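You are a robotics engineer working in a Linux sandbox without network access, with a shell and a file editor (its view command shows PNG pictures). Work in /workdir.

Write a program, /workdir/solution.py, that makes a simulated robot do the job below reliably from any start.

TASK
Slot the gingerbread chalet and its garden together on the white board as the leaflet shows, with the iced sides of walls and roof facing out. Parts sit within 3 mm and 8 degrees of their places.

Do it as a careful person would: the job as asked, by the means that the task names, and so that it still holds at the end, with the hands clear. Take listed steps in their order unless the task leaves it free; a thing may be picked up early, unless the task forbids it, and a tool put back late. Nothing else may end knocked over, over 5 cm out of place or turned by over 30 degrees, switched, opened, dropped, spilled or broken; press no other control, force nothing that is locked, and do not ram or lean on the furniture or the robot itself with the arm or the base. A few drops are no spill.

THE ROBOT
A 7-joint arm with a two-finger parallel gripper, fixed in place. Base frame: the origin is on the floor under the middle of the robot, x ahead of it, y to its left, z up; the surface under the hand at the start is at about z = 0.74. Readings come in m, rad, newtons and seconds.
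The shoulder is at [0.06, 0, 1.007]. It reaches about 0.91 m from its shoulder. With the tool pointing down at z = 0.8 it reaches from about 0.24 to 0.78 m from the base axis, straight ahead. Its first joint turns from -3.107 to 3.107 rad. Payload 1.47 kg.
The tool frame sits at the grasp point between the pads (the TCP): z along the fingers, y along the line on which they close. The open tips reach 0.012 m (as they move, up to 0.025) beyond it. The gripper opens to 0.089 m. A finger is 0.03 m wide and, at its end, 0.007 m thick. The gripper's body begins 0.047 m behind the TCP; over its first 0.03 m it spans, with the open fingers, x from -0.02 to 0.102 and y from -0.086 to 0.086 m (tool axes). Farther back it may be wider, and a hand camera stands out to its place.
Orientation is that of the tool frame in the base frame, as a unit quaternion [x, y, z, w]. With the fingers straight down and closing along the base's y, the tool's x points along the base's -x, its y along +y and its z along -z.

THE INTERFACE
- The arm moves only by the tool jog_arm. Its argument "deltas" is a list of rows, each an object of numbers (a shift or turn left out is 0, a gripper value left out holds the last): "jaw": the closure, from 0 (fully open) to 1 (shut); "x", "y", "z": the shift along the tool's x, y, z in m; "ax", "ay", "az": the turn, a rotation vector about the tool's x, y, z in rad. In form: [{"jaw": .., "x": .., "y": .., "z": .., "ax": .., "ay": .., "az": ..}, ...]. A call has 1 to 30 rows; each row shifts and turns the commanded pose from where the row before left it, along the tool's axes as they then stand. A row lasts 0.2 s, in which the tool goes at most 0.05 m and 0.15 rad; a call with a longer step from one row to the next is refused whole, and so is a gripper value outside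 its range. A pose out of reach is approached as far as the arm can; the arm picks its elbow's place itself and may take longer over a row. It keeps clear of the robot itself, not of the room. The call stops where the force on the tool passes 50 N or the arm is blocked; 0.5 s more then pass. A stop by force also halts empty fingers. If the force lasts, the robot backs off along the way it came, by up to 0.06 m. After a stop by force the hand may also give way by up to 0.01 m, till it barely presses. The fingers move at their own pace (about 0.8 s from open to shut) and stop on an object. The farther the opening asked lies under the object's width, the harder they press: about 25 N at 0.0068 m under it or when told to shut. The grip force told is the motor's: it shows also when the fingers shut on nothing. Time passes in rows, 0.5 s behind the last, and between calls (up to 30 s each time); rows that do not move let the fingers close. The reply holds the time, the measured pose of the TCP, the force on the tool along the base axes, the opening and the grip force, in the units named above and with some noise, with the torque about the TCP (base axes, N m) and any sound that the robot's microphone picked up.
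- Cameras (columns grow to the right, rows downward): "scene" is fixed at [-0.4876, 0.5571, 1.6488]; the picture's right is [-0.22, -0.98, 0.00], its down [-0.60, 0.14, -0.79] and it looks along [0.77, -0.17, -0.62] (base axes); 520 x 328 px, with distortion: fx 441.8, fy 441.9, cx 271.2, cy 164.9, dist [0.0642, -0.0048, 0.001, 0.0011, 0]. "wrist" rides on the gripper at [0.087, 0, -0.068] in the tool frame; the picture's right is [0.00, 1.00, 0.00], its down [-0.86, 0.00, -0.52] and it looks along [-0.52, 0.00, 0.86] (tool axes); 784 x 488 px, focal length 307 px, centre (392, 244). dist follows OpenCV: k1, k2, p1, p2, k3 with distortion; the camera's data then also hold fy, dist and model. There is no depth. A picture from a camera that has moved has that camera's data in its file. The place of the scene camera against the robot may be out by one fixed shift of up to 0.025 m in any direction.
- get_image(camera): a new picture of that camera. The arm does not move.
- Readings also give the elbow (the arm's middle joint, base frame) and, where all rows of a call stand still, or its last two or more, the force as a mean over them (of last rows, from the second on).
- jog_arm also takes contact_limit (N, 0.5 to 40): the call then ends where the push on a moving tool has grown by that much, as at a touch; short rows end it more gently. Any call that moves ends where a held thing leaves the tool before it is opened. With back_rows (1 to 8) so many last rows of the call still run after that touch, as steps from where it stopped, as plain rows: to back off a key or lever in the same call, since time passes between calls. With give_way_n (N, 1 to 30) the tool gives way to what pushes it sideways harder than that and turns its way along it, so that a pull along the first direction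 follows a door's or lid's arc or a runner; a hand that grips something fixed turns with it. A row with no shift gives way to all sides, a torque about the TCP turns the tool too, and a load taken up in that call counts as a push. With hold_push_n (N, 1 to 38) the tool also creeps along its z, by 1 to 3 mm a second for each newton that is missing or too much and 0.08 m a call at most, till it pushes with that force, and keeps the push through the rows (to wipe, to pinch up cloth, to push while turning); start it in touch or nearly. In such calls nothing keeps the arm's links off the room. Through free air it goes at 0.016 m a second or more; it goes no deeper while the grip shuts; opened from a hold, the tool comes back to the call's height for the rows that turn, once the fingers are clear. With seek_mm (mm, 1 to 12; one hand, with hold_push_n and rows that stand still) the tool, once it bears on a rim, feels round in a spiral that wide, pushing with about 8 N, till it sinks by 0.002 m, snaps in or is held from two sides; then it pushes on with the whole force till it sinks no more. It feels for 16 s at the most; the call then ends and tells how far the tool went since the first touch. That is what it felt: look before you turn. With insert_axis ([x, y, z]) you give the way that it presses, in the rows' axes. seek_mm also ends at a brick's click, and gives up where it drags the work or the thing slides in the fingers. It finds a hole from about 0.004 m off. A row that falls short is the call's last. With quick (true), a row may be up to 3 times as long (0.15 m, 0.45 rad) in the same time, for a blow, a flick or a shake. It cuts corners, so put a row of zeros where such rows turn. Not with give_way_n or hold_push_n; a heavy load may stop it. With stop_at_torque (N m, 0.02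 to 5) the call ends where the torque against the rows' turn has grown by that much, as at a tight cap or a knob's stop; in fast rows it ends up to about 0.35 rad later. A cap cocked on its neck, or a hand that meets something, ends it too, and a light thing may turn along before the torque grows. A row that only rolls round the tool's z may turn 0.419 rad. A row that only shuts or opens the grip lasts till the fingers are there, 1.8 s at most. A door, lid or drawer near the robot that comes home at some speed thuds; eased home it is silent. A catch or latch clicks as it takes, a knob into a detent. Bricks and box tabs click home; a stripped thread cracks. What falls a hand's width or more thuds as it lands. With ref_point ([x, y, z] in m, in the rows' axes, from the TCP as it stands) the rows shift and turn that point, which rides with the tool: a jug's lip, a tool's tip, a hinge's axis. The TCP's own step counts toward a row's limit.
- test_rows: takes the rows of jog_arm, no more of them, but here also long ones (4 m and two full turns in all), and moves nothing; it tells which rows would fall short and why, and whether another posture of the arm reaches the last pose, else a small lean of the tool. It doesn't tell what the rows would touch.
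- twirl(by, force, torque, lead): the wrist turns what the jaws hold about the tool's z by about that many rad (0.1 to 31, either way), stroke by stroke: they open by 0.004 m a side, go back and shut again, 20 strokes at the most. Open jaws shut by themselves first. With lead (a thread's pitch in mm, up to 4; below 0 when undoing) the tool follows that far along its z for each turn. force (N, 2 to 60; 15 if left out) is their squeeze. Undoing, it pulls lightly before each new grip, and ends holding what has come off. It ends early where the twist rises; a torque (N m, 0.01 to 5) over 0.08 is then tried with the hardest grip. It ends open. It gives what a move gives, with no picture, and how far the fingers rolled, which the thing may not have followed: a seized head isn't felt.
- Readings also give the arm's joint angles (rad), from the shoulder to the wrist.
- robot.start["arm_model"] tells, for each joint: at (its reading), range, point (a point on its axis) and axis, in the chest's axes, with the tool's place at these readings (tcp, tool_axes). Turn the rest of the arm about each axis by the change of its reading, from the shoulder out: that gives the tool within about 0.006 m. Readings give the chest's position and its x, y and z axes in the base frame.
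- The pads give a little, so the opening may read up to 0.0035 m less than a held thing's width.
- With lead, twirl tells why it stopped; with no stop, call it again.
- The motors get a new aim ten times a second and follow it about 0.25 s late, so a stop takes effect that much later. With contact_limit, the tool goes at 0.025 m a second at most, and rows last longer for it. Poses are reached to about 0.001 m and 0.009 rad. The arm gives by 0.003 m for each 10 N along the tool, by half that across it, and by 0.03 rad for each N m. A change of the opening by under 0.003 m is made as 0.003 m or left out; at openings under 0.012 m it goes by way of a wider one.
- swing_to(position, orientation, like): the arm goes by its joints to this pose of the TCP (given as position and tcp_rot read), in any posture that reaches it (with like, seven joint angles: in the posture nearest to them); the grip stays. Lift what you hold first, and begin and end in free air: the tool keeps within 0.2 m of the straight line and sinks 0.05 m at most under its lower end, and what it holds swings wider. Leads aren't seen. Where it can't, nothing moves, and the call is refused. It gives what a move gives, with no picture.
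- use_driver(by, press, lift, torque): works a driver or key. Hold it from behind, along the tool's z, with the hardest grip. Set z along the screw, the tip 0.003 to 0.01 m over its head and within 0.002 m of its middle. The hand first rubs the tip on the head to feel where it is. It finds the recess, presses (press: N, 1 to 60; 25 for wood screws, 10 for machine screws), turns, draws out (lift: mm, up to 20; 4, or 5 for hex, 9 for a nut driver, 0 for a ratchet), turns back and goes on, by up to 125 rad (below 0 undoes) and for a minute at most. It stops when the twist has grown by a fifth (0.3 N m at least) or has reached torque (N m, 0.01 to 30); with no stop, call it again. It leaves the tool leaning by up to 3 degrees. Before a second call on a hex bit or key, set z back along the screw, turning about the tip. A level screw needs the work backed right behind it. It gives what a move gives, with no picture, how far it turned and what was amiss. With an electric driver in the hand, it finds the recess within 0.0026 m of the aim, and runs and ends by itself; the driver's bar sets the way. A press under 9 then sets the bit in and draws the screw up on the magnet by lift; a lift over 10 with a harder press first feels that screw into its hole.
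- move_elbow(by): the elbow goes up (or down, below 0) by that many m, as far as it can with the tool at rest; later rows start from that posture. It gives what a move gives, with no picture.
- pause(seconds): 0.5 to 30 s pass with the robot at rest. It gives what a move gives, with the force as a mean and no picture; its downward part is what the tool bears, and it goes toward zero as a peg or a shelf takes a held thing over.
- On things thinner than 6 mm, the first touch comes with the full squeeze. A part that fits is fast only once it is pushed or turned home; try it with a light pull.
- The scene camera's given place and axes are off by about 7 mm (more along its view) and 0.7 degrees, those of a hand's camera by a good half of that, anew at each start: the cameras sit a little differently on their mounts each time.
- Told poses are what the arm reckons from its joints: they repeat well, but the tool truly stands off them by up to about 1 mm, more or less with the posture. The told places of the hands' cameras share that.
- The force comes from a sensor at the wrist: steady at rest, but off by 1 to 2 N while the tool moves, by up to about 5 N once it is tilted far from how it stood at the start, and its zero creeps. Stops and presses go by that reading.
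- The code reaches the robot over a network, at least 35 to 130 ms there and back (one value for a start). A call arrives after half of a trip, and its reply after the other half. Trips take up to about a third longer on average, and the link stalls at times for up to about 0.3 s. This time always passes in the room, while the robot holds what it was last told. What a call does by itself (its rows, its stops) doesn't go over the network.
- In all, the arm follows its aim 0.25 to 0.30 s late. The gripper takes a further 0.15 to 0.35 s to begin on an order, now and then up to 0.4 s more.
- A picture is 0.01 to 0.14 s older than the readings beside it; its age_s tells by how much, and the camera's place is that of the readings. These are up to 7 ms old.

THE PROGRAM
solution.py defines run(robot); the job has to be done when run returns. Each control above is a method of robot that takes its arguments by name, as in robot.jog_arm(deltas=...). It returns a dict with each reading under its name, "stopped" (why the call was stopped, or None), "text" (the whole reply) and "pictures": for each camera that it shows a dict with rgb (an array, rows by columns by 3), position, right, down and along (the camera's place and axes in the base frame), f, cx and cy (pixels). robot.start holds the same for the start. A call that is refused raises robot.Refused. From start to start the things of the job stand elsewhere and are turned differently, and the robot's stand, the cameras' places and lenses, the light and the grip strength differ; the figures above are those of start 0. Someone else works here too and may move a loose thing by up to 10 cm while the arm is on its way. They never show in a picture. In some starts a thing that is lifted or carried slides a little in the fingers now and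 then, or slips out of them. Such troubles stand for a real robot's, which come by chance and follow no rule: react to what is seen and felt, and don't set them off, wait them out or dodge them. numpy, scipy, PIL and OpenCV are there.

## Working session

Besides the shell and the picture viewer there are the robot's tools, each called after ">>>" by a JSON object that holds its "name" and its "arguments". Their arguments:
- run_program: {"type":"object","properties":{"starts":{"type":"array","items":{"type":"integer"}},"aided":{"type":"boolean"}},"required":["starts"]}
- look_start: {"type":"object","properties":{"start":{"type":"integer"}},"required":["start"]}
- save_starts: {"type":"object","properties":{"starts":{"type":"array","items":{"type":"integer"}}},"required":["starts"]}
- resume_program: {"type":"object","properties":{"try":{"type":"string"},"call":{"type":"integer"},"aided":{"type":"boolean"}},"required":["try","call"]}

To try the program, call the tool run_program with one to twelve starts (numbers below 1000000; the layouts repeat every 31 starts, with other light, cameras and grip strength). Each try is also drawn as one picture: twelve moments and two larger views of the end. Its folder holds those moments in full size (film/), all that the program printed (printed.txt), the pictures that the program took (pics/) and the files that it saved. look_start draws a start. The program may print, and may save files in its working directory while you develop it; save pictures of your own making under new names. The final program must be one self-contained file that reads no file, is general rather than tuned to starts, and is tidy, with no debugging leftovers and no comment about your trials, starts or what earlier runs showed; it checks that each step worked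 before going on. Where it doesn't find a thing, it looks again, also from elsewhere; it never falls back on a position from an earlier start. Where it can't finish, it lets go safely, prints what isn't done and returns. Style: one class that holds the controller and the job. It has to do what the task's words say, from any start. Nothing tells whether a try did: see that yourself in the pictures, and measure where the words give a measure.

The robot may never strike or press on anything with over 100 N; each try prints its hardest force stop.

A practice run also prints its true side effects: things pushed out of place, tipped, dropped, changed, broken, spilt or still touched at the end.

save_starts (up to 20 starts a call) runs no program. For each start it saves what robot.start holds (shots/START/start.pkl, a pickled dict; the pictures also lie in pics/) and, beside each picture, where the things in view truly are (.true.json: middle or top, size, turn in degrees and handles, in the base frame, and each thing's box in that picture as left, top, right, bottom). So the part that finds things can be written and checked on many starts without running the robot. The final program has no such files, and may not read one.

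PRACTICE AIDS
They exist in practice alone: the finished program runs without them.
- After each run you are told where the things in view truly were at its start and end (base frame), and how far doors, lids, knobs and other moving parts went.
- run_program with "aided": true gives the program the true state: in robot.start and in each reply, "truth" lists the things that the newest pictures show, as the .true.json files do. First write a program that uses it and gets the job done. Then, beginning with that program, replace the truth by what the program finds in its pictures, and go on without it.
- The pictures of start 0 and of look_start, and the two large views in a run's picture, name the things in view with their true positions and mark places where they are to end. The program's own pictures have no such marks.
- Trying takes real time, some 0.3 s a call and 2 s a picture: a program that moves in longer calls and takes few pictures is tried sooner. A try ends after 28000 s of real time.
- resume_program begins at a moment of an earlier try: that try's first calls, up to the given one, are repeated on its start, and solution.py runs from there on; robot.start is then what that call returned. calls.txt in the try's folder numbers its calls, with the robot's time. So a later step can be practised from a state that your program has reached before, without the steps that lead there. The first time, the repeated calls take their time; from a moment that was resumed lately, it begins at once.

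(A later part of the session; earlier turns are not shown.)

```bash
cd /workdir && cat src/00_geom.py src/07_kit.py
```

```text
"""Builds the gingerbread chalet and its garden on the white board.

Every part is known by its shape.  The wrist camera is calibrated on the board; parts are found by
colour and measured by fitting their edges.  Before each insertion the held part and the house are
measured in one picture.  Lengths are in metres, except in the drawings of the parts (millimetres).
"""
import contextlib
import itertools
from types import SimpleNamespace as Record

import cv2
import numpy as np
from scipy.optimize import least_squares
from scipy.spatial.transform import Rotation

MM = 1e-3
PI = np.pi
UP = np.array([0.0, 0.0, 1.0])
FULL = 0.089


def rot(*vector):
    return cv2.Rodrigues(np.ravel(vector).astype(float))[0]


def rotvec(R):
    return Rotation.from_matrix(R[:3, :3]).as_rotvec()


def pose(p=(0, 0, 0), R=None):
    M = np.eye(4)
    M[:3, 3] = p
    if R is not None:
        M[:3, :3] = R
    return M


def twist(x):
    return pose(x[:3], rot(x[3:]))


def untwist(M):
    return np.r_[M[:3, 3], rotvec(M)]


def inv(M):
    return pose(-M[:3, :3].T @ M[:3, 3], M[:3, :3].T)


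def apply(M, points):
    return np.asarray(points) @ M[:3, :3].T + M[:3, 3]


def shifted(M, shift):
    return pose(M[:3, 3] + shift, M[:3, :3])


def norm(v):
    return np.linalg.norm(v, axis=-1)


def unit(v):
    return v / np.maximum(norm(v), 1e-12)[..., None]


def wrap(angle):
    return (angle + PI) % (2 * PI) - PI


def level(v):
    return v * [1.0, 1.0, 0.0]


def without(things, left_out):
    return [t for t in things if not any(t is other for other in left_out)]


def downward(heading):
    """Tool axes with the fingers down and the camera looking toward the heading."""
    return rot(0, 0, heading) @ np.diag([-1.0, 1.0, -1.0])


def rect(cx, cy, w, h):
    return [(cx - w / 2, cy - h / 2), (cx + w / 2, cy - h / 2), (cx + w / 2, cy + h / 2), (cx - w / 2, cy + h / 2)]


def octagon(cx, cy, across):
    r = across / 2 / np.cos(PI / 8)
    return [(cx + r * np.cos(a), cy + r * np.sin(a)) for a in (np.arange(8) + 0.5) * PI / 4]


def mirrored(half):
    """A counter-clockwise outline from its right half, given from the bottom up."""
    return list(half) + [(-x, y) for x, y in reversed(half)]


def inside(points, a, b):
    """Even-odd test of 2-D points against the closed rings made of the segments a-b."""
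    x, y = points[:, :1], points[:, 1:2]
    straddle = (a[:, 1] > y) != (b[:, 1] > y)
    rise = np.where(b[:, 1] == a[:, 1], 1.0, b[:, 1] - a[:, 1])
    return (straddle & (x < a[:, 0] + (y - a[:, 1]) * (b[:, 0] - a[:, 0]) / rise)).sum(1) % 2 == 1


def prism(outline, lo, hi, colour, holes=(), upright=False):
    """An outline in x-y drawn out along z, or an upright one in x-z drawn out along y."""
    rings = [np.array(outline) * MM] + [np.array(h)[::-1] * MM for h in holes]
    return Record(a=np.vstack(rings), b=np.vstack([np.roll(r, -1, 0) for r in rings]),
                  before=np.vstack([np.roll(r, 1, 0) for r in rings]), lo=lo * MM, hi=hi * MM, colour=colour,
                  axes=rot(PI / 2, 0, 0) if upright else np.eye(3))


def blocked(solid, eye, points):
    """Which of the points the prism hides from the eye."""
    e, p = eye @ solid.axes, points @ solid.axes
    d = e - p
    lo = np.r_[solid.a.min(0), solid.lo]
    hi = np.r_[solid.a.max(0), solid.hi]
    d = np.where(np.abs(d) < 1e-9, 1e-9, d)
    t0, t1 = (lo - p) / d, (hi - p) / d
    enter, leave = np.maximum(np.minimum(t0, t1).max(1), 0), np.minimum(np.maximum(t0, t1).min(1), 1)
    hit = enter < leave
    k = np.flatnonzero(hit)
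    if len(k):
        s = p[k, :2] + (enter[k, None] + 1e-6) * d[k, :2]
        r = (leave[k] - enter[k])[:, None] * d[k, :2]
        side, q = solid.b - solid.a, solid.a[None] - s[:, None]
        den = r[:, None, 0] * side[:, 1] - r[:, None, 1] * side[:, 0]
        den = np.where(np.abs(den) < 1e-15, 1e-15, den)
        t = (q[..., 0] * side[:, 1] - q[..., 1] * side[:, 0]) / den
        u = (q[..., 0] * r[:, None, 1] - q[..., 1] * r[:, None, 0]) / den
        hit[k] = ((t > 0) & (t < 1) & (u >= 0) & (u <= 1)).any(1) | inside(s, solid.a, solid.b)
    return hit


def prism_edges(solid, step):
    """Rows of point, direction and the normals of the two faces that meet there."""
    rows = []

    def line(p, q, n1, n2):
        length = norm(q - p)
        count = int(round(length / step + 0.1))
        for t in (np.arange(count) + 0.5) / max(count, 1):
            rows.append([p + t * (q - p), (q - p) / length, n1, n2])

    for o, a, b in zip(solid.before, solid.a, solid.b):
        out, last = (np.r_[unit(np.array([v[1], -v[0]])), 0] for v in (b - a, a - o))
        line(np.r_[a, solid.hi], np.r_[b, solid.hi], UP, out)
        line(np.r_[b, solid.lo], np.r_[a, solid.lo], -UP, out)
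        if out @ last < 0.95:
            line(np.r_[a, solid.lo], np.r_[a, solid.hi], last, out)
    return np.array(rows) @ solid.axes.T


def prism_faces(solid, step):
    """Rows of point and normal, spread over the faces."""
    lo, hi = solid.a.min(0), solid.a.max(0)
    spread = [l + (h - l) * (np.arange(n) + 0.5) / n for l, h in zip(np.r_[lo, solid.lo], np.r_[hi, solid.hi])
              for n in [max(1, int(round((h - l) / step)))]]
    grid = np.array(list(itertools.product(*spread[:2])))
    rows = [[np.r_[g, w], n] for g in grid[inside(grid, solid.a, solid.b)]
            for w, n in ((solid.hi, UP), (solid.lo, -UP))]
    for a, b in zip(solid.a, solid.b):
        count = int(round(norm(b - a) / step))
        out = np.r_[unit(np.array([b[1] - a[1], a[0] - b[0]])), 0]
        rows += [[np.r_[a + (i + 0.5) / count * (b - a), w], out] for i in range(count) for w in spread[2]]
    return np.array(rows) @ solid.axes.T


def turned_skin(profile, sides=20):
    """Edge rows and face rows of the facets that a profile of (radius, height) sweeps about z."""
    r, z = (np.array(profile) * MM).T
    a = np.arange(sides) * 2 * PI / sides
    grid = np.stack([np.outer(r, np.cos(a)), np.outer(r, np.sin(a)), np.outer(z, np.ones(sides))], -1)
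    round_step, up_step = np.roll(grid, -1, 1) - grid, grid[1:] - grid[:-1]
    normal = unit(np.cross(round_step[1:] + round_step[:-1], up_step))
    ribs = [grid[:-1] + up_step / 2, unit(up_step), np.roll(normal, 1, 1), normal]
    hoops = [(grid + round_step / 2)[1:-1], unit(round_step[1:-1]), normal[:-1], normal[1:]]
    faces = [grid[:-1] + up_step / 2 + (round_step[1:] + round_step[:-1]) / 4, normal]
    return (np.vstack([np.stack(rows, 2).reshape(-1, 4, 3) for rows in (ribs, hoops)]),
            np.stack(faces, 2).reshape(-1, 2, 3))


def shape(solids, step=2.0, turned=()):
    """A part made of prisms; for a turned part they only cast its shadow and profiles give its look."""
    skins = ([(*turned_skin(profile), colour) for profile, colour in turned]
             or [(prism_edges(s, step * MM), prism_faces(s, 2 * step * MM), s.colour) for s in solids])
    edges, faces = (np.vstack([skin[k] for skin in skins]) for k in (0, 1))
    edge_colours, face_colours = (np.concatenate([[skin[2]] * len(skin[k]) for skin in skins]) for k in (0, 1))
    points = np.vstack([edges[:, 0], faces[:, 0]])
    outward = unit(edges[:, 2] + edges[:, 3])
    outer = (points @ outward.T).max(0) - (edges[:, 0] * outward).sum(1) < 2.5 * MM
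    return Record(solids=solids, outer=outer, edges=edges, faces=faces, edge_colours=edge_colours,
                  face_colours=face_colours, points=points, middle=(points.min(0) + points.max(0)) / 2,
                  radius=norm(np.ptp(points, axis=0)) / 2)


def rounded(width, depth, radius):
    arc = np.linspace(0, PI / 2, 5)
    return [(sx * (width / 2 - radius) + radius * np.cos(a + k * PI / 2),
             sy * (depth / 2 - radius) + radius * np.sin(a + k * PI / 2))
            for k, (sx, sy) in enumerate(((1, 1), (-1, 1), (-1, -1), (1, -1))) for a in arc]


GINGER, WHITE, GREEN, RED, WOOD = range(5)
PITCH = np.radians(28.0)
PEGS = [np.array([53.0, 59.7]), np.array([24.7, 74.8])]
HOUSE_Y, WALL_X, GABLE_Y, RIDGE_Z = 25.0, 46.0, 42.0, 83.0


def roof_peg(foot):
    down, out = np.array([np.cos(PITCH), -np.sin(PITCH)]), np.array([np.sin(PITCH), np.cos(PITCH)])
    return [tuple(foot + u * down + v * out) for u, v in ((6, 0), (6, 8), (5, 9), (-5, 9), (-6, 8), (-6, 0))]


FIR_SIDE = [(25, 0), (25, 4), (15, 23), (19.5, 23), (10.7, 43), (14.5, 43), (8.2, 64)]
STEM = [(0, -9), (3, -9), (4.1, -7.9), (4.1, -4), (4.1, 0), (7.5, 0), (7.3, 5), (6.6, 10), (5.9, 16.3)]
CAP = [(5.9, 16.3)] + [(12.8 * np.cos(a) ** 0.8, 16.3 + 13.3 * np.sin(a)) for a in np.linspace(0, 1.57, 9)]
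SHAPES = dict(
    board=shape([prism(mirrored([(118, -100), (126.5, -96.5), (130, -88), (130, 88), (126.5, 96.5), (118, 100)]),
                       -16, 0, WHITE,
                       holes=[rect(s * WALL_X, HOUSE_Y, 8.5, 50.5) for s in (-1, 1)]
                       + [rect(s * 97, -62, 16.5, 6.5) for s in (-1, 1)] + [octagon(36, -72, 8.5)])], step=3.5),
    wall=shape([prism(mirrored([(24, -9), (25, -8), (25, 0), (56, 0), (56, 52), (48, 52), (46.4, 49.5), (46.4, 26),
                                (37.6, 26), (37.6, 49.5), (36, 52)]), -4, 4, GINGER, upright=True)]),
    gable=shape([prism(mirrored([(40, 0), (41.6, 2.5), (41.6, 26), (50.4, 26), (50.4, 2.5), (52, 0), (60, 0), (60, 56)]
                                + roof_peg(PEGS[0]) + roof_peg(PEGS[1])
                                + [(9.3, RIDGE_Z), (4, RIDGE_Z), (4, 91), (3, 92)]), -4, 4, GINGER, upright=True)]),
    plank=shape([prism(rect(0, 0, 130, 30.7), 0, 8, GINGER, holes=[rect(s * GABLE_Y, 0, 9.3, 12.5) for s in (-1, 1)])]),
    beam=shape([prism(rect(0, 0, 130, 18), 0, 13, WHITE,
                      holes=[rect(s * GABLE_Y, 0, 9.3, 8.5) for s in (-1, 1)] + [rect(0, 0, 8.5, 8.5)])]),
    red_fir=shape([prism(mirrored([(7, -9), (8, -8), (8, 0)] + FIR_SIDE + [(5, 64), (3.4, 61.5), (3.4, 32)]),
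                         -3, 3, GREEN, upright=True)], step=1.5),
    white_fir=shape([prism([(3.4, 32), (3.4, 2.5), (5, 0)] + mirrored(FIR_SIDE) + [(-5, 0), (-3.4, 2.5), (-3.4, 32)],
                           -3, 3, GREEN, upright=True)], step=1.5),
    chimney=shape([prism(rect(0, 0, 17.7, 17.7), 0, 24.7, GINGER), prism(rect(0, 0, 20.5, 20.5), 24.7, 28.1, WHITE),
                   prism(rect(0, 0, 7.7, 7.7), -9, 0, GINGER)], step=1.2),
    toadstool=shape([prism(octagon(0, 0, 6.6), -8, 0, WHITE), prism(octagon(0, 0, 11), 0.5, 17, WHITE),
                     prism(octagon(0, 0, 22), 16.8, 21, RED), prism(octagon(0, 0, 15), 21, 26, RED)],
                    turned=[(STEM, WHITE), (CAP, RED)]),
    wall_rack=shape([prism(rounded(140, 180, 6), -22, 0, WOOD,
                           holes=[rect(0, y, w, 8.5) for y, w in ((-67.5, 50.5), (-22.5, 50.5), (22.5, 120.5),
                                                                  (67.5, 120.5))])], step=3.5),
    fir_rack=shape([prism(rounded(400, 50, 6), -22, 0, WOOD,
                          holes=[rect(x, 0, w, 6.5) for x, w in ((-145, 16.5), (-75, 50.5), (-5, 16.5), (65, 50.5))]
                          + [rect(125, 0, 8.5, 8.5), octagon(170, 0, 8.5)])], step=3.5))
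RACKS = dict(wall_rack=[("wall", 0, -67.5, 0), ("wall", 0, -22.5, 0), ("gable", 0, 22.5, -10), ("gable", 0, 67.5, -10)],
             fir_rack=[("red_fir", -145, 0, 0), ("white_fir", -75, 0, -10), ("red_fir", -5, 0, 0),
                       ("white_fir", 65, 0, -10)])


def tip_length(opening):
    """How far the fingertips reach beyond the TCP."""
    return np.interp(opening, [0, 0.008, 0.018, 0.031, 0.045, 0.06, 0.075, FULL],
                     [0.0248, 0.0254, 0.0256, 0.0252, 0.0238, 0.0214, 0.0177, 0.0127])


def hand_boxes(opening):
    """Low and high corners of the boxes that hold the fingers, the gripper and its camera, in tool axes."""
    gap, tip = opening / 2 / MM, tip_length(opening) / MM
    finger = [(15.5, gap, gap + 7.5, tip - 20, tip), (16, gap, gap + 13, tip - 39, tip - 20),
              (16, gap, gap + 22, tip - 50, tip - 39), (18, gap, gap + 34, -47, tip - 50)]
    boxes = [[(-w, min(s * a, s * b), top), (w, max(s * a, s * b), end)]
             for w, a, b, top, end in finger for s in (-1, 1)]
    wide = max(50, gap + 42)
    return np.array(boxes + [[(-22, -wide, -77), (102, wide, -47)], [(-45, -62, -250), (115, 62, -77)]]) * MM


def hand_corners(M, opening):
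    return apply(M, [corner for box in hand_boxes(opening) for corner in itertools.product(*box.T)])


def clearance(M, opening, points):
    """The least distance from the hand to the points; all but the fingertips count as a little bigger."""
    q = apply(inv(M), points)
    q = q[(np.abs(q[:, 1]) < 0.11) & (np.abs(q[:, 0] - 0.035) < 0.11) & (q[:, 2] < 0.036)]
    gaps = [norm(np.maximum(np.maximum(low - p, p - high), 0)).min(initial=0.01)
            for low, high in hand_boxes(opening) for p in [q[q[:, 2] < high[2] + 0.01]]]
    return min(gaps - np.array([0, 0, 0, 0, 1, 1, 2, 2, 5, 5]) * MM)


def handling(carrier, width, pinch, height, depths, spins, entry, guided, slides=(0,), short=0.0):
    """How a part is gripped and fitted, from millimetres.

    The fingers close to pinch under its width, reach one of the depths below the given height and may
    slide along it.  It looks the same in so many spins.  It meets its carrier at entry above its seat,
    stands by itself from guided above it on, and may be let go short of it if the fingers have no room."""
    return Record(carrier=carrier, width=width * MM, pinch=pinch * MM, point=UP * height * MM,
                  depths=np.array(depths) * MM, spins=spins, entry=entry * MM, guided=guided * MM,
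                  slides=np.array(slides) * MM, short=short * MM)


HANDLING = dict(wall=handling("board", 8, 0.8, 52, (22, 13), 2, 9, 4.5),
                gable=handling("wall", 8, 0.8, 92, (33, 27), 2, 52, 20),
                plank=handling("gable", 30.7, 2.0, 8, (6.5,), 2, 9, 4.5, (0, -8, 8, -16, 16), 7),
                beam=handling("gable", 18, 1.9, 13, (6,), 2, 9, 4.5, (0, -8, 8, -16, 16), 3),
                chimney=handling("beam", 21, 1.6, 27, (14, 9), 4, 9, 4.5, (0, -8, 8)),
                red_fir=handling("board", 6, 1.3, 64, (35, 28), 2, 9, 4.5),
                white_fir=handling("red_fir", 6, 1.3, 64, (13,), 2, 64, 25, short=16),
                toadstool=handling("board", 26, 1.8, 21.5, (11,), 24, 9, 4.5, (0, -8, 8)))
SMALL = dict(chimney=np.radians(86), toadstool=np.radians(73))
ICED, LONG, FIRS = ("wall", "gable"), ("plank", "beam"), ("red_fir", "white_fir")
RESTS = {"plank": [(0, 0, 0)], "beam": [(0, 0, 0)], **{kind: [(PI / 2, 0, 0), (0, 0, 0)] for kind in FIRS},
         **{kind: [(0, 0, 0), (0, tilt, 0), (PI, 0, 0)] for kind, tilt in SMALL.items()}}
LEANS = np.radians([0, 15, -15, 29, -29, 48, -48, 4, -4, 8, -8, 21, -21, 38, -38])
CELL, BRANCHES, ROOF = 2 * MM, 39 * MM, 50 * MM
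TURNING = np.radians(55)
DOTS = np.array([(-21, 0, 5), (21, 0, 5)]) * MM
PAD_CORNER = np.array([-13, 0, 23.2]) * MM
KIT = ["wall_rack", "fir_rack", "plank", "plank", "plank", "plank", "beam", "chimney", "toadstool"]
LEAST_MERIT = dict(board=0.27, wall_rack=0.33, fir_rack=0.33, wall=0.2, gable=0.2, plank=0.2, beam=0.4, chimney=0.3,
                   red_fir=0.3, white_fir=0.3, toadstool=0.3)
LEAST_SUPPORT = dict(board=0.58, wall_rack=0.6, fir_rack=0.82)


def seat(x, y, z, yaw=0.0, slope=0.0):
    return pose(np.array([x, y, z]) * MM, rot(0, slope, 0) @ rot(0, 0, yaw))


STEPS = [("side walls", "wall", [seat(s * WALL_X, HOUSE_Y, 0, s * PI / 2) for s in (-1, 1)]),
         ("gables", "gable", [seat(0, HOUSE_Y - GABLE_Y, 0), seat(0, HOUSE_Y + GABLE_Y, 0, PI)]),
         *[(f"{row} roof planks", "plank", [seat(s * x, HOUSE_Y, z, PI / 2, s * PITCH) for s in (-1, 1)])
           for row, (x, z) in zip(("lower", "upper"), PEGS)],
         ("ridge beam", "beam", [seat(0, HOUSE_Y, RIDGE_Z, PI / 2)]),
         ("chimney", "chimney", [seat(0, HOUSE_Y, RIDGE_Z + 13)]),
         ("red-dotted fir halves", "red_fir", [seat(s * 97, -62, 0) for s in (-1, 1)]),
         ("white-dotted fir halves", "white_fir", [seat(s * 97, -62, 0, PI / 2) for s in (-1, 1)]),
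         ("toadstool", "toadstool", [seat(36, -72, 0)])]
PARKING = [seat(0, y, 0) for y in (-67.5, 22.5, 67.5)]
NUDGES = np.array([(0, 0), (1, 0), (-1, 0), (0, 0.9), (0, -0.9), (2, 0), (-2, 0)]) * MM


def middle(thing):
    return apply(thing.pose, thing.shape.middle)


def cloud(things):
    return np.vstack([apply(t.pose, t.shape.points) for t in things] + [np.zeros((0, 3))])


def same(one, other):
    """Whether two sightings are of one thing."""
    return one.kind == other.kind and norm(middle(one) - middle(other)) < 7 * MM


def lifted(M, height):
    """The pose moved along its own z."""
    return M @ pose(UP * height)


def spins(kind):
    count = HANDLING[kind].spins
    return [rot(0, 0, 2 * PI * k / count) for k in range(count)]


def new_group(kind):
    """A thing with all that it holds at the outset; the thing itself comes last."""
    root = thing_of(kind, np.eye(4))
    return [thing_of(part, seat(*at), root, seat(*at)) for part, *at in RACKS.get(kind, [])] + [root]


def layouts(group):
    """The ways in which a group may be met on the table, each a list of things in a level frame."""
    root = group[-1]
    return [moved(group, resting(root.kind, rot(turn)).pose @ inv(root.pose))
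            for turn in RESTS.get(root.kind, [(0, 0, 0)])[:2]]


def beyond(outline, point):
    """How far a point lies outside an outline, seen from above; below zero inside it."""
    return -cv2.pointPolygonTest(outline, (float(point[0]), float(point[1])), True)


def outline_gap(thing, points):
    """How near the points come to the thing, seen from above."""
    outline = cv2.convexHull(cloud([thing])[:, :2].astype(np.float32))
    near = points[norm(level(points - middle(thing))) < thing.shape.radius + 0.05][::3]
    return min((beyond(outline, point) for point in near), default=0.05)


def slot_darkness(board, view):
    """How much darker than their surroundings the board's slots look at this pose."""
    slots = np.array([(s * x, y + dy, -1) for s in (-1, 1) for x, y, reach in ((WALL_X, HOUSE_Y, 18), (97, -62, 0))
                      for dy in (-reach, 0, reach)]) * MM
    shade = [np.log(pixels(view.smooth, project(view, apply(board, slots + offset))[0], 1) + 5)
             for offset in ([0, 0, 0], [0.016, 0.008, 0])]
    return np.mean(shade[1] - shade[0])


def icing_on(part, side, views, others):
    """On how many samples a face of a wall, gable or plank is seen, and whether it is piped with icing."""
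    u, v = (w.ravel() for w in np.meshgrid(np.arange(-30, 30.1, 1.5), np.arange(-13.5, 13.6, 1.3)))
    if part.kind == "plank":
        points, normal, contrast = np.c_[u, v, np.full(u.size, 8.3)], UP, 2.5
    else:
        points, normal, contrast = np.c_[u, np.full(u.size, side * 4.3), 30 + 1.15 * v], np.array([0, side, 0]), 1.8
    points, best = apply(part.pose, points * MM), (0, False)
    for view in views:
        facing = unit(view.camera[:3, 3] - points) @ part.pose[:3, :3] @ normal > 0.25
        shown = facing & in_sight(view, points, [part] + others)
        if shown.sum() > best[0]:
            blue = pixels(view.smooth, project(view, points[shown])[0], 2) + 8
            best = (int(shown.sum()), np.percentile(blue, 93) > contrast * np.percentile(blue, 25))
            icing_on.last = np.percentile(blue, 93) / np.percentile(blue, 25)  #DEV
    return best


def iced_side(part, views, others):
    """The side of a wall's or gable's y on which its icing is, or 0 if the views don't tell."""
    (count, iced), side = max((icing_on(part, side, views, others), side) for side in (-1, 1))
    return 0 if count < 680 else side if iced else -side


def upward(part):
    """The way in which a part is lifted: square to the face of a plank or beam, else straight up."""
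    return part.pose[:3, 2] if part.kind in LONG else UP


def edge_grips(fir, slants):
    """The ways to take a fir that lies flat by the tips of its middle branches, with a corner of the pads."""
    for spin, side, slant in itertools.product(spins(fir.kind), (-1, 1), np.radians(slants)):
        R = rot(-slant, 0, 0) @ downward(-side * PI / 2)
        corner = np.array([0, -1.6, 23 + np.clip(4.6 * np.tan(slant) - 7, 0, 23)]) * MM
        M = fir.pose @ pose(R=spin) @ pose(corner - R @ [-side * 15.2 * MM, 0, tip_length(BRANCHES)], R)
        if M[2, 2] < -0.45:
            yield 2 + 6 * (slant - 0.8) ** 2 * (slant < 1.2), M, BRANCHES


def grips(part):
    """The ways to take a part so that it can be fitted, each as cost, tool pose and width.

    From overhead the camera would not see the toadstool's peg."""
    way = HANDLING[part.kind]
    if part.kind in FIRS and part.pose[2, 2] < 0.7:
        yield from edge_grips(part, (30, 38, 46, 54, 62))
    point, tip = apply(part.pose, way.point), tip_length(way.width)
    for spin, pitch in itertools.product(spins(part.kind), np.radians(np.arange(-70, 71, 10))):
        R = part.pose[:3, :3] @ spin @ downward(0) @ rot(0, pitch, 0)
        x, y, z = upward(part) @ R
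        if abs(y) > 0.2 or R[2, 2] > -0.45 or (abs(pitch) > 0.4 and part.kind not in SMALL):
            continue
        for (rank, depth), slide in itertools.product(enumerate(way.depths), way.slides):
            bite = (depth - slide * x - 15.5 * MM * abs(x)) / -z
            if bite > 4 * MM or (bite > 0 and part.kind not in SMALL):
                cost = 3 * pitch ** 2 + 2 * abs(pitch) + 3 * (1 + z) + 10 * y ** 2
                cost += 0.3 * rank + abs(slide) / 0.025 + 8 * (part.kind == "toadstool" and pitch > 0.1)
                yield cost, pose(point + (bite - tip) * R[:, 2] - slide * R[:, 0], R), way.width


def long_grips(part):
    """The ways to lift a plank or beam, square to one of its faces or else with a hand that is more upright."""
    size, depth = np.ptp(part.shape.points, axis=0), HANDLING[part.kind].depths[0]
    pitches = np.radians([0, 25, -25, 40, -40, 55, -55])
    for roll, spin, pitch in itertools.product((0, 1, -1), spins(part.kind), pitches):
        width, height = size[1:][::-1 if roll else 1]
        face = part.pose @ pose(part.shape.middle, rot(roll * PI / 2, 0, 0) @ spin) @ pose(UP * (height / 2 - depth))
        R = downward(0) @ rot(0, pitch, 0)
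        steepness = -face[2, :3] @ R[:, 2]
        if steepness > (max(face[2, 2] + 0.05, 0.7) if pitch or roll and face[2, 2] < 0.7 else 0.45):
            corner = R @ [-15.5 * MM * np.sign(pitch), 0, tip_length(width)]
            for slide, rise in itertools.product(np.arange(-48, 49, 12) * MM, (0, 2)):
                cost = (slide / 0.025) ** 2 + 2 * rise + 3 * abs(pitch) + 4 * abs(roll) + 6 * (1 - steepness)
                yield cost, face @ pose([slide, 0, rise * MM] - corner, R), width


def rough_grips(part):
    """The ways to lift a loose part at all, each as cost, tool pose and width."""
    points = cloud([part])
    if part.kind in FIRS:
        yield from edge_grips(part, (90, 75, 60, 45, 30))
    elif part.kind in LONG:
        yield from long_grips(part)
    if part.kind not in SMALL:
        return
    lying = abs(part.pose[2, 2]) < 0.7
    pitches = np.radians([0, 15, -15, 25, 40, 55])
    for heading, pitch, (rise, slide) in itertools.product(np.arange(36) * PI / 18, pitches,
                                                           ((0, 0), (4, 0), (2, -7), (2, 7))):
        R = downward(heading) @ rot(0, pitch, 0)
        across = (points - middle(part)) @ R[:, 1]
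        width = np.ptp(across)
        tips = middle(part) + (across.min() + width / 2) * R[:, 1] + 0.011 * R[:, 2] + slide * MM * R[:, 0]
        tips[2] = max(tips[2], points[:, 2].min() + (1.8 + 15.5 * abs(R[2, 0])) * MM) + rise * MM
        askew = (R[:, 1] @ part.pose[:3, 2 if lying else 0]) ** 2
        cost = 2 * pitch ** 2 + rise / 4 + abs(slide) / 7 + 1.5 * askew * lying + 12 * askew * (1 - askew)
        yield cost, pose(tips - tip_length(width) * R[:, 2], R), width


def steep(take):
    """Whether a small part would be seen so much from the side that its distance is hard to tell."""
    return take.part.kind in SMALL and take.grip[2, 2] > -0.9


def turning_grips(plank):
    """The ways to take a plank, leaning far over and with a corner of the pads, so that it can be turned over."""
    for spin in spins("plank"):
        R = spin @ downward(PI) @ rot(0, TURNING, 0)
        yield 0.0, plank.pose @ pose(spin @ [-0.025, 0, 0.0046] - R @ PAD_CORNER, R), HANDLING["plank"].width


def turning_path(spot):
    """Tool poses that stand such a plank on its far end, past upright, and let it pivot in the pads until it lies."""
    slopes, pitches = np.linspace(PI - 2 * TURNING, 0.2, 6), np.linspace(-TURNING, -0.43, 6)
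    return [spot @ pose(np.array([0.09 * np.cos(slope) - 0.065, 0, 0.09 * np.sin(slope) + 0.004]) - R @ PAD_CORNER, R)
            for slope, pitch in zip(slopes, pitches) for R in [downward(PI) @ rot(0, pitch, 0)]]


def squared(grip, kind):
    """A part's pose in the hand once the pads have lined it up."""
    normal = max((grip[:3, :3] @ spin[:, 1] for spin in spins(kind)), key=lambda n: n[1])
    if normal[1] < 0.97:
        return grip
    R = rot(np.cross(normal, [0, 1, 0])) @ grip[:3, :3]
    point = HANDLING[kind].point
    return pose(apply(grip, point) * [1, 0, 1] - R @ point, R)
```

```bash
cd /workdir && cat src/30_plan.py src/08_fallen.py
```

```text
    # ------------------------------------------------------------------ planning

    def outline_with(self, extra):
        """The outline, seen from above, round the things, the places where planks lay and some extra points."""
        points = np.vstack([cloud(self.things)[::5], *extra] + [spot[:3, 3] for spot in self.vacant])
        return cv2.convexHull(points[:, :2].astype(np.float32))

    def clear_area(self):
        """The area between the robot and the things, where nothing unknown stands."""
        return self.outline_with([SHOULDER])

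    def crowding(self, M, opening, points, axis, least):
        """A cost for the hand's nearness to the points as it comes along the axis; infinite if it won't fit."""
        low = hand_corners(M, opening)[:, 2] - self.table
        if low.min() < 0.5 * MM or low[16:].min() < 4 * MM:
            return np.inf
        gap = 1.0
        for back in [0 * axis, 0.015 * axis, 0.04 * axis] + [SLANT * axis + 0.03 * UP] * int(axis[2] < 0.95):
            gap = min(gap, clearance(shifted(M, back), opening, points))
            if gap < least:
                return np.inf
        return (max(0.0, 4 * MM - gap) / (2 * MM)) ** 2

    def comes_free(self, part, axis):
        """Whether nothing hangs over a part in this direction."""
        points, normals = np.moveaxis(part.shape.faces, 1, 0)
        points = apply(part.pose, spread_out(points[normals @ part.pose[:3, :3].T @ axis > 0.2], 60)) + 6 * MM * axis
        return unhidden(middle(part) + axis, points, without(self.things, [part])).all()

    def takes(self, part, options):
        """Those of the grips that have room to take the part and to draw it out, roughly the best first."""
        area, around = self.clear_area(), cloud(self.things)
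        around = around[norm(around - middle(part)) < 0.18]
        straight = [upward(part)] * int(upward(part)[2] > 0.6 and self.comes_free(part, upward(part)))
        options = [(cost + strain(M) + trespass(M, area), M, width) for cost, M, width in options]
        options = [option for option in options if option[0] < np.inf]
        for cost, M, width in sorted(options, key=lambda option: option[0]):
            backward = M[2, 2] > -0.9 if part.kind in SMALL else upward(part)[2] < 0.95
            for axis in straight + [-M[:3, 2]] * int(backward):
                crowding = self.crowding(M, width + 2 * ROOM, around, axis, MM)
                if crowding < np.inf and self.comes_free(part, axis):
                    grip = inv(M) @ part.pose
                    yield Record(part=part, cost=cost, crowding=crowding, grip=grip, width=width, axis=axis)
                    break

    def best_takes(self, part, options):
        return sorted(itertools.islice(self.takes(part, options), 12), key=lambda take: take.cost + take.crowding)

    def plan(self, part, base, seats):
        """The best way to take the part to one of the seats of the board or rack, or None."""
        way, area, scene = HANDLING[part.kind], self.clear_area(), cloud(without(self.things, [part]))
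        turns = [np.eye(3)] if part.kind in ICED else spins(part.kind)[::2 if part.kind == "toadstool" else 1]
        ends = []
        for place in seats:
            frame = base.pose @ place
            near = scene[(norm(scene - frame[:3, 3]) < 0.2) & (scene[:, 2] > frame[2, 3] - 0.04)]
            ends += [(place, pose(R=turn), frame, near) for turn in turns]
        best, least_rest = Record(cost=np.inf), 0.0
        for take in self.takes(part, () if part.face_down else grips(part)):
            if take.cost + least_rest >= best.cost:
                break
            puts = [frame @ turn @ inv(take.grip) for _, turn, frame, _ in ends]
            doubts = [6 if base is self.board else 2 * abs(put[:3, 1] @ base.pose[:3, 0]) for put in puts]
            totals = [take.cost + take.crowding + strain(put) + trespass(put, area) + steep(take) * doubt
                      for put, doubt in zip(puts, doubts)]
            for k in np.argsort(totals):
                place, turn, frame, near = ends[k]
                if totals[k] + least_rest >= best.cost:
                    break
                for short in np.arange(0, way.short + MM / 2, MM):
                    rest = self.crowding(shifted(puts[k], frame[:3, 2] * short), take.width + 2 * ROOM, near,
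                                         frame[:3, 2], 0.4 * MM)
                    if rest < np.inf:
                        rest = min(rest, 1.5) + 2.5 * short / way.entry
                        if totals[k] + rest < best.cost:
                            least_rest = 0.8 * rest if way.short else 0.0
                            best = Record(cost=totals[k] + rest, take=take, base=base, seat=place, turn=turn,
                                          short=short)
                        break
        return best if best.cost < np.inf else None

    def plan_parking(self, part):
        """The best way to stand a loose part in a free slot of a rack, or None."""
        return cheapest(self.plan(part, rack, slots) for rack, slots in self.free_slots(part.kind)
                        if slots and part.base is None)

    def plan_onward(self, part):
        """The best way to take a part to its seat, or else to a rack, out of which it comes more easily."""
        direct = self.plan(part, self.board, self.open_seats(part.kind))
        parking = self.plan_parking(part) if direct is None or direct.cost > 7.5 else None
        if parking:
            parking.cost += 4
        return cheapest([direct, parking])

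    def prospect(self, part):
        """A cost for getting on with a loose part from where it is, straight away or else by lifting it out."""
        if part.face_down:
            ways = [take.cost + take.crowding for take in self.takes(part, turning_grips(part))]
        else:
            ways = [plan.cost for plan in [self.plan_onward(part)] if plan]
        if ways:
            return min(ways)
        return next((25 + take.cost + take.crowding for take in self.takes(part, rough_grips(part))), np.inf)

    def spots(self, part):
        """Level frames on which a part may be laid: where planks lay before, or on the emptied rack of the walls."""
        racks = [t.pose for t in self.things if t.kind == "wall_rack" and len(self.group(t)) == 1 and part.kind in LONG]
        return [frame @ pose(R=rot(0, 0, k * PI / 4)) for frame in self.vacant + racks for k in range(8)]

    def room_to_lay(self, part, M, path, width):
        """A cost for laying the part at this pose with the hand on this path; infinite if there is no room."""
        laid, points, area = thing_of(part.kind, M), cloud(without(self.things, [part])), self.clear_area()
        points = points[norm(points - M[:3, 3]) < 0.25]
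        cost = max(strain(put) + trespass(put, area) for put in path)
        beside = points[points[:, 2] > cloud([laid])[:, 2].min() + 2 * MM]
        if cost == np.inf or outline_gap(laid, beside) < (0.03 if part.kind in SMALL else 0.01):
            return np.inf
        return cost + max(self.crowding(put, width + 2 * ROOM, points, UP, 0.5 * MM) for put in path)

    def plan_stopover(self, part):
        """A take, and a pose on a free spot from which the part can go on; None if there is none.

        A plank or beam that stood on its edge is let go tipped over so far that it falls flat."""
        start, onward = part.pose, self.plan_onward(part)
        best = (onward.cost - 2 if onward else np.inf, None)
        for take in self.best_takes(part, rough_grips(part))[:1 if onward else None]:
            R = np.eye(3) if part.kind in LONG else start[:3, :3]
            if R[2, 2] < -0.5:
                R = rot((start @ inv(take.grip))[:3, 1]) @ R
            laid = loosed = resting(part.kind, R).pose
            if part.kind in LONG and abs(take.grip[2, 1]) > 0.5:
                loosed = shifted(resting(part.kind, rot(-0.8 * take.grip[2, 1], 0, 0)).pose, UP * 4 * MM)
            for spot in self.spots(part):
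                part.pose = spot @ laid
                cost = self.room_to_lay(part, spot @ loosed, [spot @ loosed @ inv(take.grip)], take.width)
                if cost < best[0]:
                    best = min(best, (cost + self.prospect(part), (take, spot @ loosed)), key=lambda option: option[0])
            part.pose = start
            if best[1]:
                return best[1]

    def plan_turnover(self, plank):
        """A take, a spot and the hand's path over it for turning a plank face up; None if there is none."""
        for take in self.best_takes(plank, turning_grips(plank)):
            cost, spot = min(((self.room_to_lay(plank, spot, turning_path(spot), take.width), spot)
                              for spot in self.spots(plank)), key=lambda option: option[0], default=(np.inf, None))
            if cost < np.inf:
                return take, spot

    def small_ones_by(self, part, gap):
        """The loose small parts that stand on the part or within the gap of it."""
        return [t for t in without(self.things, [part])
                if t.kind in SMALL and t.base is None and outline_gap(part, cloud([t])) < gap]

    def fingering(self, part, shift):
        """A pose, leaning as little as may be, in which the closed tips rest on the middle of a lying part."""
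        skin, points, options = cloud([part]), cloud(without(self.things, [part])), []
        top = np.r_[middle(part)[:2], skin[norm(level(skin - middle(part))) < 8 * MM, 2].max()]
        yaw = np.arctan2(part.pose[1, 0] - part.pose[0, 1], part.pose[0, 0] + part.pose[1, 1])
        points = points[norm(points - top) < 0.32]
        for turn, lean in itertools.product(np.arange(8) * PI / 4, np.radians(np.r_[10:55:5, -10:-55:-5])):
            R = downward(yaw + turn) @ rot(lean, 0, 0)
            tips = hand_corners(pose(R=R), 0.0)[:16]
            M = pose(top - tips[np.argsort(tips[:, 2])[:2]].mean(0), R)
            options.append((abs(lean) + 1.5 * abs(np.sin(turn)) + strain(shifted(M, UP * 0.02)), M))
        best = (np.inf, None)
        for cost, M in sorted(options, key=lambda option: option[0]):
            for share, axis in ((0, -M[:3, 2]), (0.5, -M[:3, 2]), (1, UP)):
                if cost < best[0]:
                    cost += self.crowding(shifted(M, share * shift), 0.0, points, axis, 2 * MM)
            best = min(best, (cost, M), key=lambda option: option[0])
        return best[1]

    def plan_drag(self, part):
        """A shift over free ground, among the other things, that makes a lying part easier to take; or None."""
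        start, points, heights = part.pose, cloud(without(self.things, [part])), cloud([part])[:, 2]
        if heights.max() > self.table + 0.045 or np.ptp(heights) > 0.028:
            return None
        points = points[(points[:, 2] > heights.min() + 2 * MM) & (points[:, 2] < heights.max() + 4 * MM)]
        inward, best = unit(level(SHOULDER - middle(part))), (self.prospect(part) - 1, None)
        least, ground, flat = min(outline_gap(part, points), 0.008), self.outline_with([]), start
        if part.kind in LONG and 0.7 < start[2, 2] < 0.995:
            flat = shifted(resting(part.kind, rot(0, 0, np.arctan2(start[1, 0], start[0, 0]))).pose,
                           np.r_[middle(part)[:2], self.table])
        for angle in sorted(np.arange(-7, 9) * PI / 8, key=abs):
            for steps in range(1, 13):
                shift = 0.01 * steps * rot(0, 0, angle) @ inward
                part.pose = shifted(start, shift)
                if outline_gap(part, points) < least - MM or beyond(ground, middle(part)) > 0 or 0.15 * steps > best[0]:
                    break
                part.pose = shifted(flat, shift)
                cost = self.prospect(part) + 0.15 * steps if steps % 2 == 0 else np.inf
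                part.pose = start
                if cost < best[0] and self.fingering(part, shift) is not None:
                    best = (cost, shift)
        part.pose = start
        return best[1]


def relief(things, centre, cells):
    """The heights of the things' tops on a square grid about a point of the table."""
    points = cloud(things)
    index = np.round((points[:, :2] - centre[:2]) / CELL).astype(int) + cells
    near = ((index >= 0) & (index <= 2 * cells)).all(1)
    heights = np.full((2 * cells + 1, 2 * cells + 1), centre[2], np.float32)
    np.maximum.at(heights, tuple(index[near].T), points[near, 2])
    return cv2.morphologyEx(heights, cv2.MORPH_CLOSE, np.ones((5, 5), np.uint8))


def settled(part, ground, centre, radius, most_lean):
    """Frames in which a part that is given about its middle comes to rest on the things of the ground."""
    places = grid_around(centre, round(radius / 2 / CELL) * 2 * CELL, 2 * CELL).swapaxes(0, 1)
    span, border = 2 * len(places) - 1, int(part.shape.radius / CELL) + 2
    windows = np.lib.stride_tricks.sliding_window_view(relief(ground, centre, span // 2 + border), (span, span))
    points = cloud([part])
    points = spread_out(points[points[:, 2] < -1.5 * MM], 90)
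    if part.kind in LONG:
        yaws, leans = np.arange(48) * PI / 48, itertools.product(LEANS, LEANS[:7])
    elif abs(part.pose[2, 2]) < 0.9:
        yaws, leans = np.arange(0, 2 * PI, 0.007 / part.shape.radius), itertools.product(LEANS[:5], repeat=2)
    else:
        yaws, leans = np.arange(0, 2 * PI / HANDLING[part.kind].spins, 0.007 / part.shape.radius), [(0, 0)]
    leans = sorted((lean for lean in leans if norm(lean) < most_lean), key=norm)
    frames = np.tile(np.eye(4), (len(yaws), *places.shape[:2], 1, 1))
    frames[..., :3, 3] = places + UP
    for frame, yaw in zip(frames, yaws):
        for pitch, roll in leans:
            R = rot(0, 0, yaw) @ rot(0, pitch, 0) @ rot(roll, 0, 0)
            turned = (points @ R.T).astype(np.float32)
            i, j = np.round(turned[:, :2] / CELL).astype(int).T + border
            height = (windows[i, j, ::2, ::2] - turned[:, 2, None, None]).max(0)
            lower = height < frame[..., 2, 3] - 0.3 * MM
            frame[lower, :3, :3], frame[lower, 2, 3] = R, height[lower]
    return frames[:, norm(places - centre) < radius].reshape(-1, 4, 4)


def fit_loose(part, frame, views, others):
    """Fits a part from a frame near its own; it counts as level unless it fits clearly better askew."""
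    def refine(start, tilt, widths):
        return fit_edges(moved([part], start), start, views, [3 * MM] * 3 + [tilt, tilt, 0.1], widths, others)

    askew = refine(refine(frame, 0.1, [5 * MM, 3 * MM, 1.5 * MM]).frame, 0.1, [3 * MM, 1.5 * MM])
    up = askew.frame[:3, 2]
    if up[2] < (0.9 if part.kind in SMALL else 0.999):
        return askew
    flat = refine(pose(askew.frame[:3, 3], rot(np.cross(up, UP)) @ askew.frame[:3, :3]), 0.004, [3 * MM, 1.5 * MM])
    return flat if flat.support > askew.support - 0.08 else askew


def own_colour(things, frames, views, hiding=None):
    """The share of the things' faces that show their colours: the only sign where the ground is as brown."""
    inner, outer = probes(things, 120, 0.0)
    return colour_scores((inner, outer[:0]), frames, views, hiding) + 0.5


def likely_frames(kind, views, shown, centre, radius, others):
    """Pairs of a part given about its middle and a frame in which the colours suggest that it has come to rest."""
    near = [t for t in others if norm(level(middle(t) - centre)) < radius + t.shape.radius + SHAPES[kind].radius]
    low = [t for t in near if cloud([t])[:, 2].max() < centre[2] + 0.035]
    grounds = [(low, 1.0), (near, 1.0), (near, 0.28)][:1 if len(low) == len(near) else 3 if kind in LONG else 2]
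    for turn, (ground, most_lean) in itertools.product(RESTS.get(kind, []), grounds):
        part = thing_of(kind, pose(-rot(turn) @ SHAPES[kind].middle, rot(turn)))
        frames = settled(part, ground, centre, radius, most_lean)
        if kind in SMALL and ground is near:
            score = (own_colour([part], frames, views) - 0.5) * (frames[:, 2, 3] > centre[2] + ROOF)
        else:
            score = colour_scores(probes([part], 70, 5 * MM), frames, shown)
        if kind == "plank":
            dots = np.swapaxes(frames[:, :3, :3] @ DOTS.T + frames[:, :3, 3:], 1, 2)
            red = np.hstack([pixels(view.looks, project(view, dots)[0], RED) for view in shown])
            score += 0.5 * red.clip(0).sum(1) / ((red >= 0).sum(1) + 1)
        for other in (t for t in others if t.kind == kind):
            score[norm(frames[:, :3, 3] - middle(other)) < 7 * MM] = 0
        for _ in range(12):
            frame = frames[score.argmax()]
            if score.max() < 0.05:
                break
            score[(norm(frames[:, :3, 3] - frame[:3, 3]) < 7 * MM) & (abs(frames[:, :3, 0] @ frame[:3, 0]) > 0.95)] = 0
            yield part, frame


def detect_loose(kind, views, centre, radius, others, slots):
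    """How sure the likeliest pose of a part is, and the part there; it may rest on other things or in a slot."""
    def judge(part, frame):
        fit = fit_loose(part, frame, views, others)
        things = moved([part], fit.frame)
        evidence = merit(things, shown, others, fit)
        if kind in SMALL and fit.frame[2, 3] > centre[2] + ROOF:
            evidence = max(evidence, own_colour(things, np.eye(4)[None], views, [things + others, others])[0] - 0.57)
        new = not any(same(things[0], t) for t in others)
        score = new * min(1.0, 2 * evidence / LEAST_MERIT[kind]) * fit.support / 0.72
        return Record(score=score, things=things, part=part, frame=fit.frame)

    shown, upright = [discounting(view, others) for view in views], thing_of(kind, pose(-SHAPES[kind].middle))
    starts = [(upright, slot @ inv(upright.pose)) for slot in slots]
    tries = [judge(*start) for start in starts + list(likely_frames(kind, views, shown, centre, radius, others))]
    best = max(tries, key=lambda found: found.score, default=Record(score=0.0, things=None))
    if 0.5 < best.score < 1.15:
        turns = [(0.4, 0, 0), (-0.4, 0, 0), (0, 0.25, 0), (0, -0.25, 0)] + [(PI / 2, 0, 0)] * (kind in LONG)
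        tries = [best] + [judge(best.part, best.frame @ pose(R=rot(turn))) for turn in turns]
        best = max(tries, key=lambda found: found.score)
    return best.score, best.things
```

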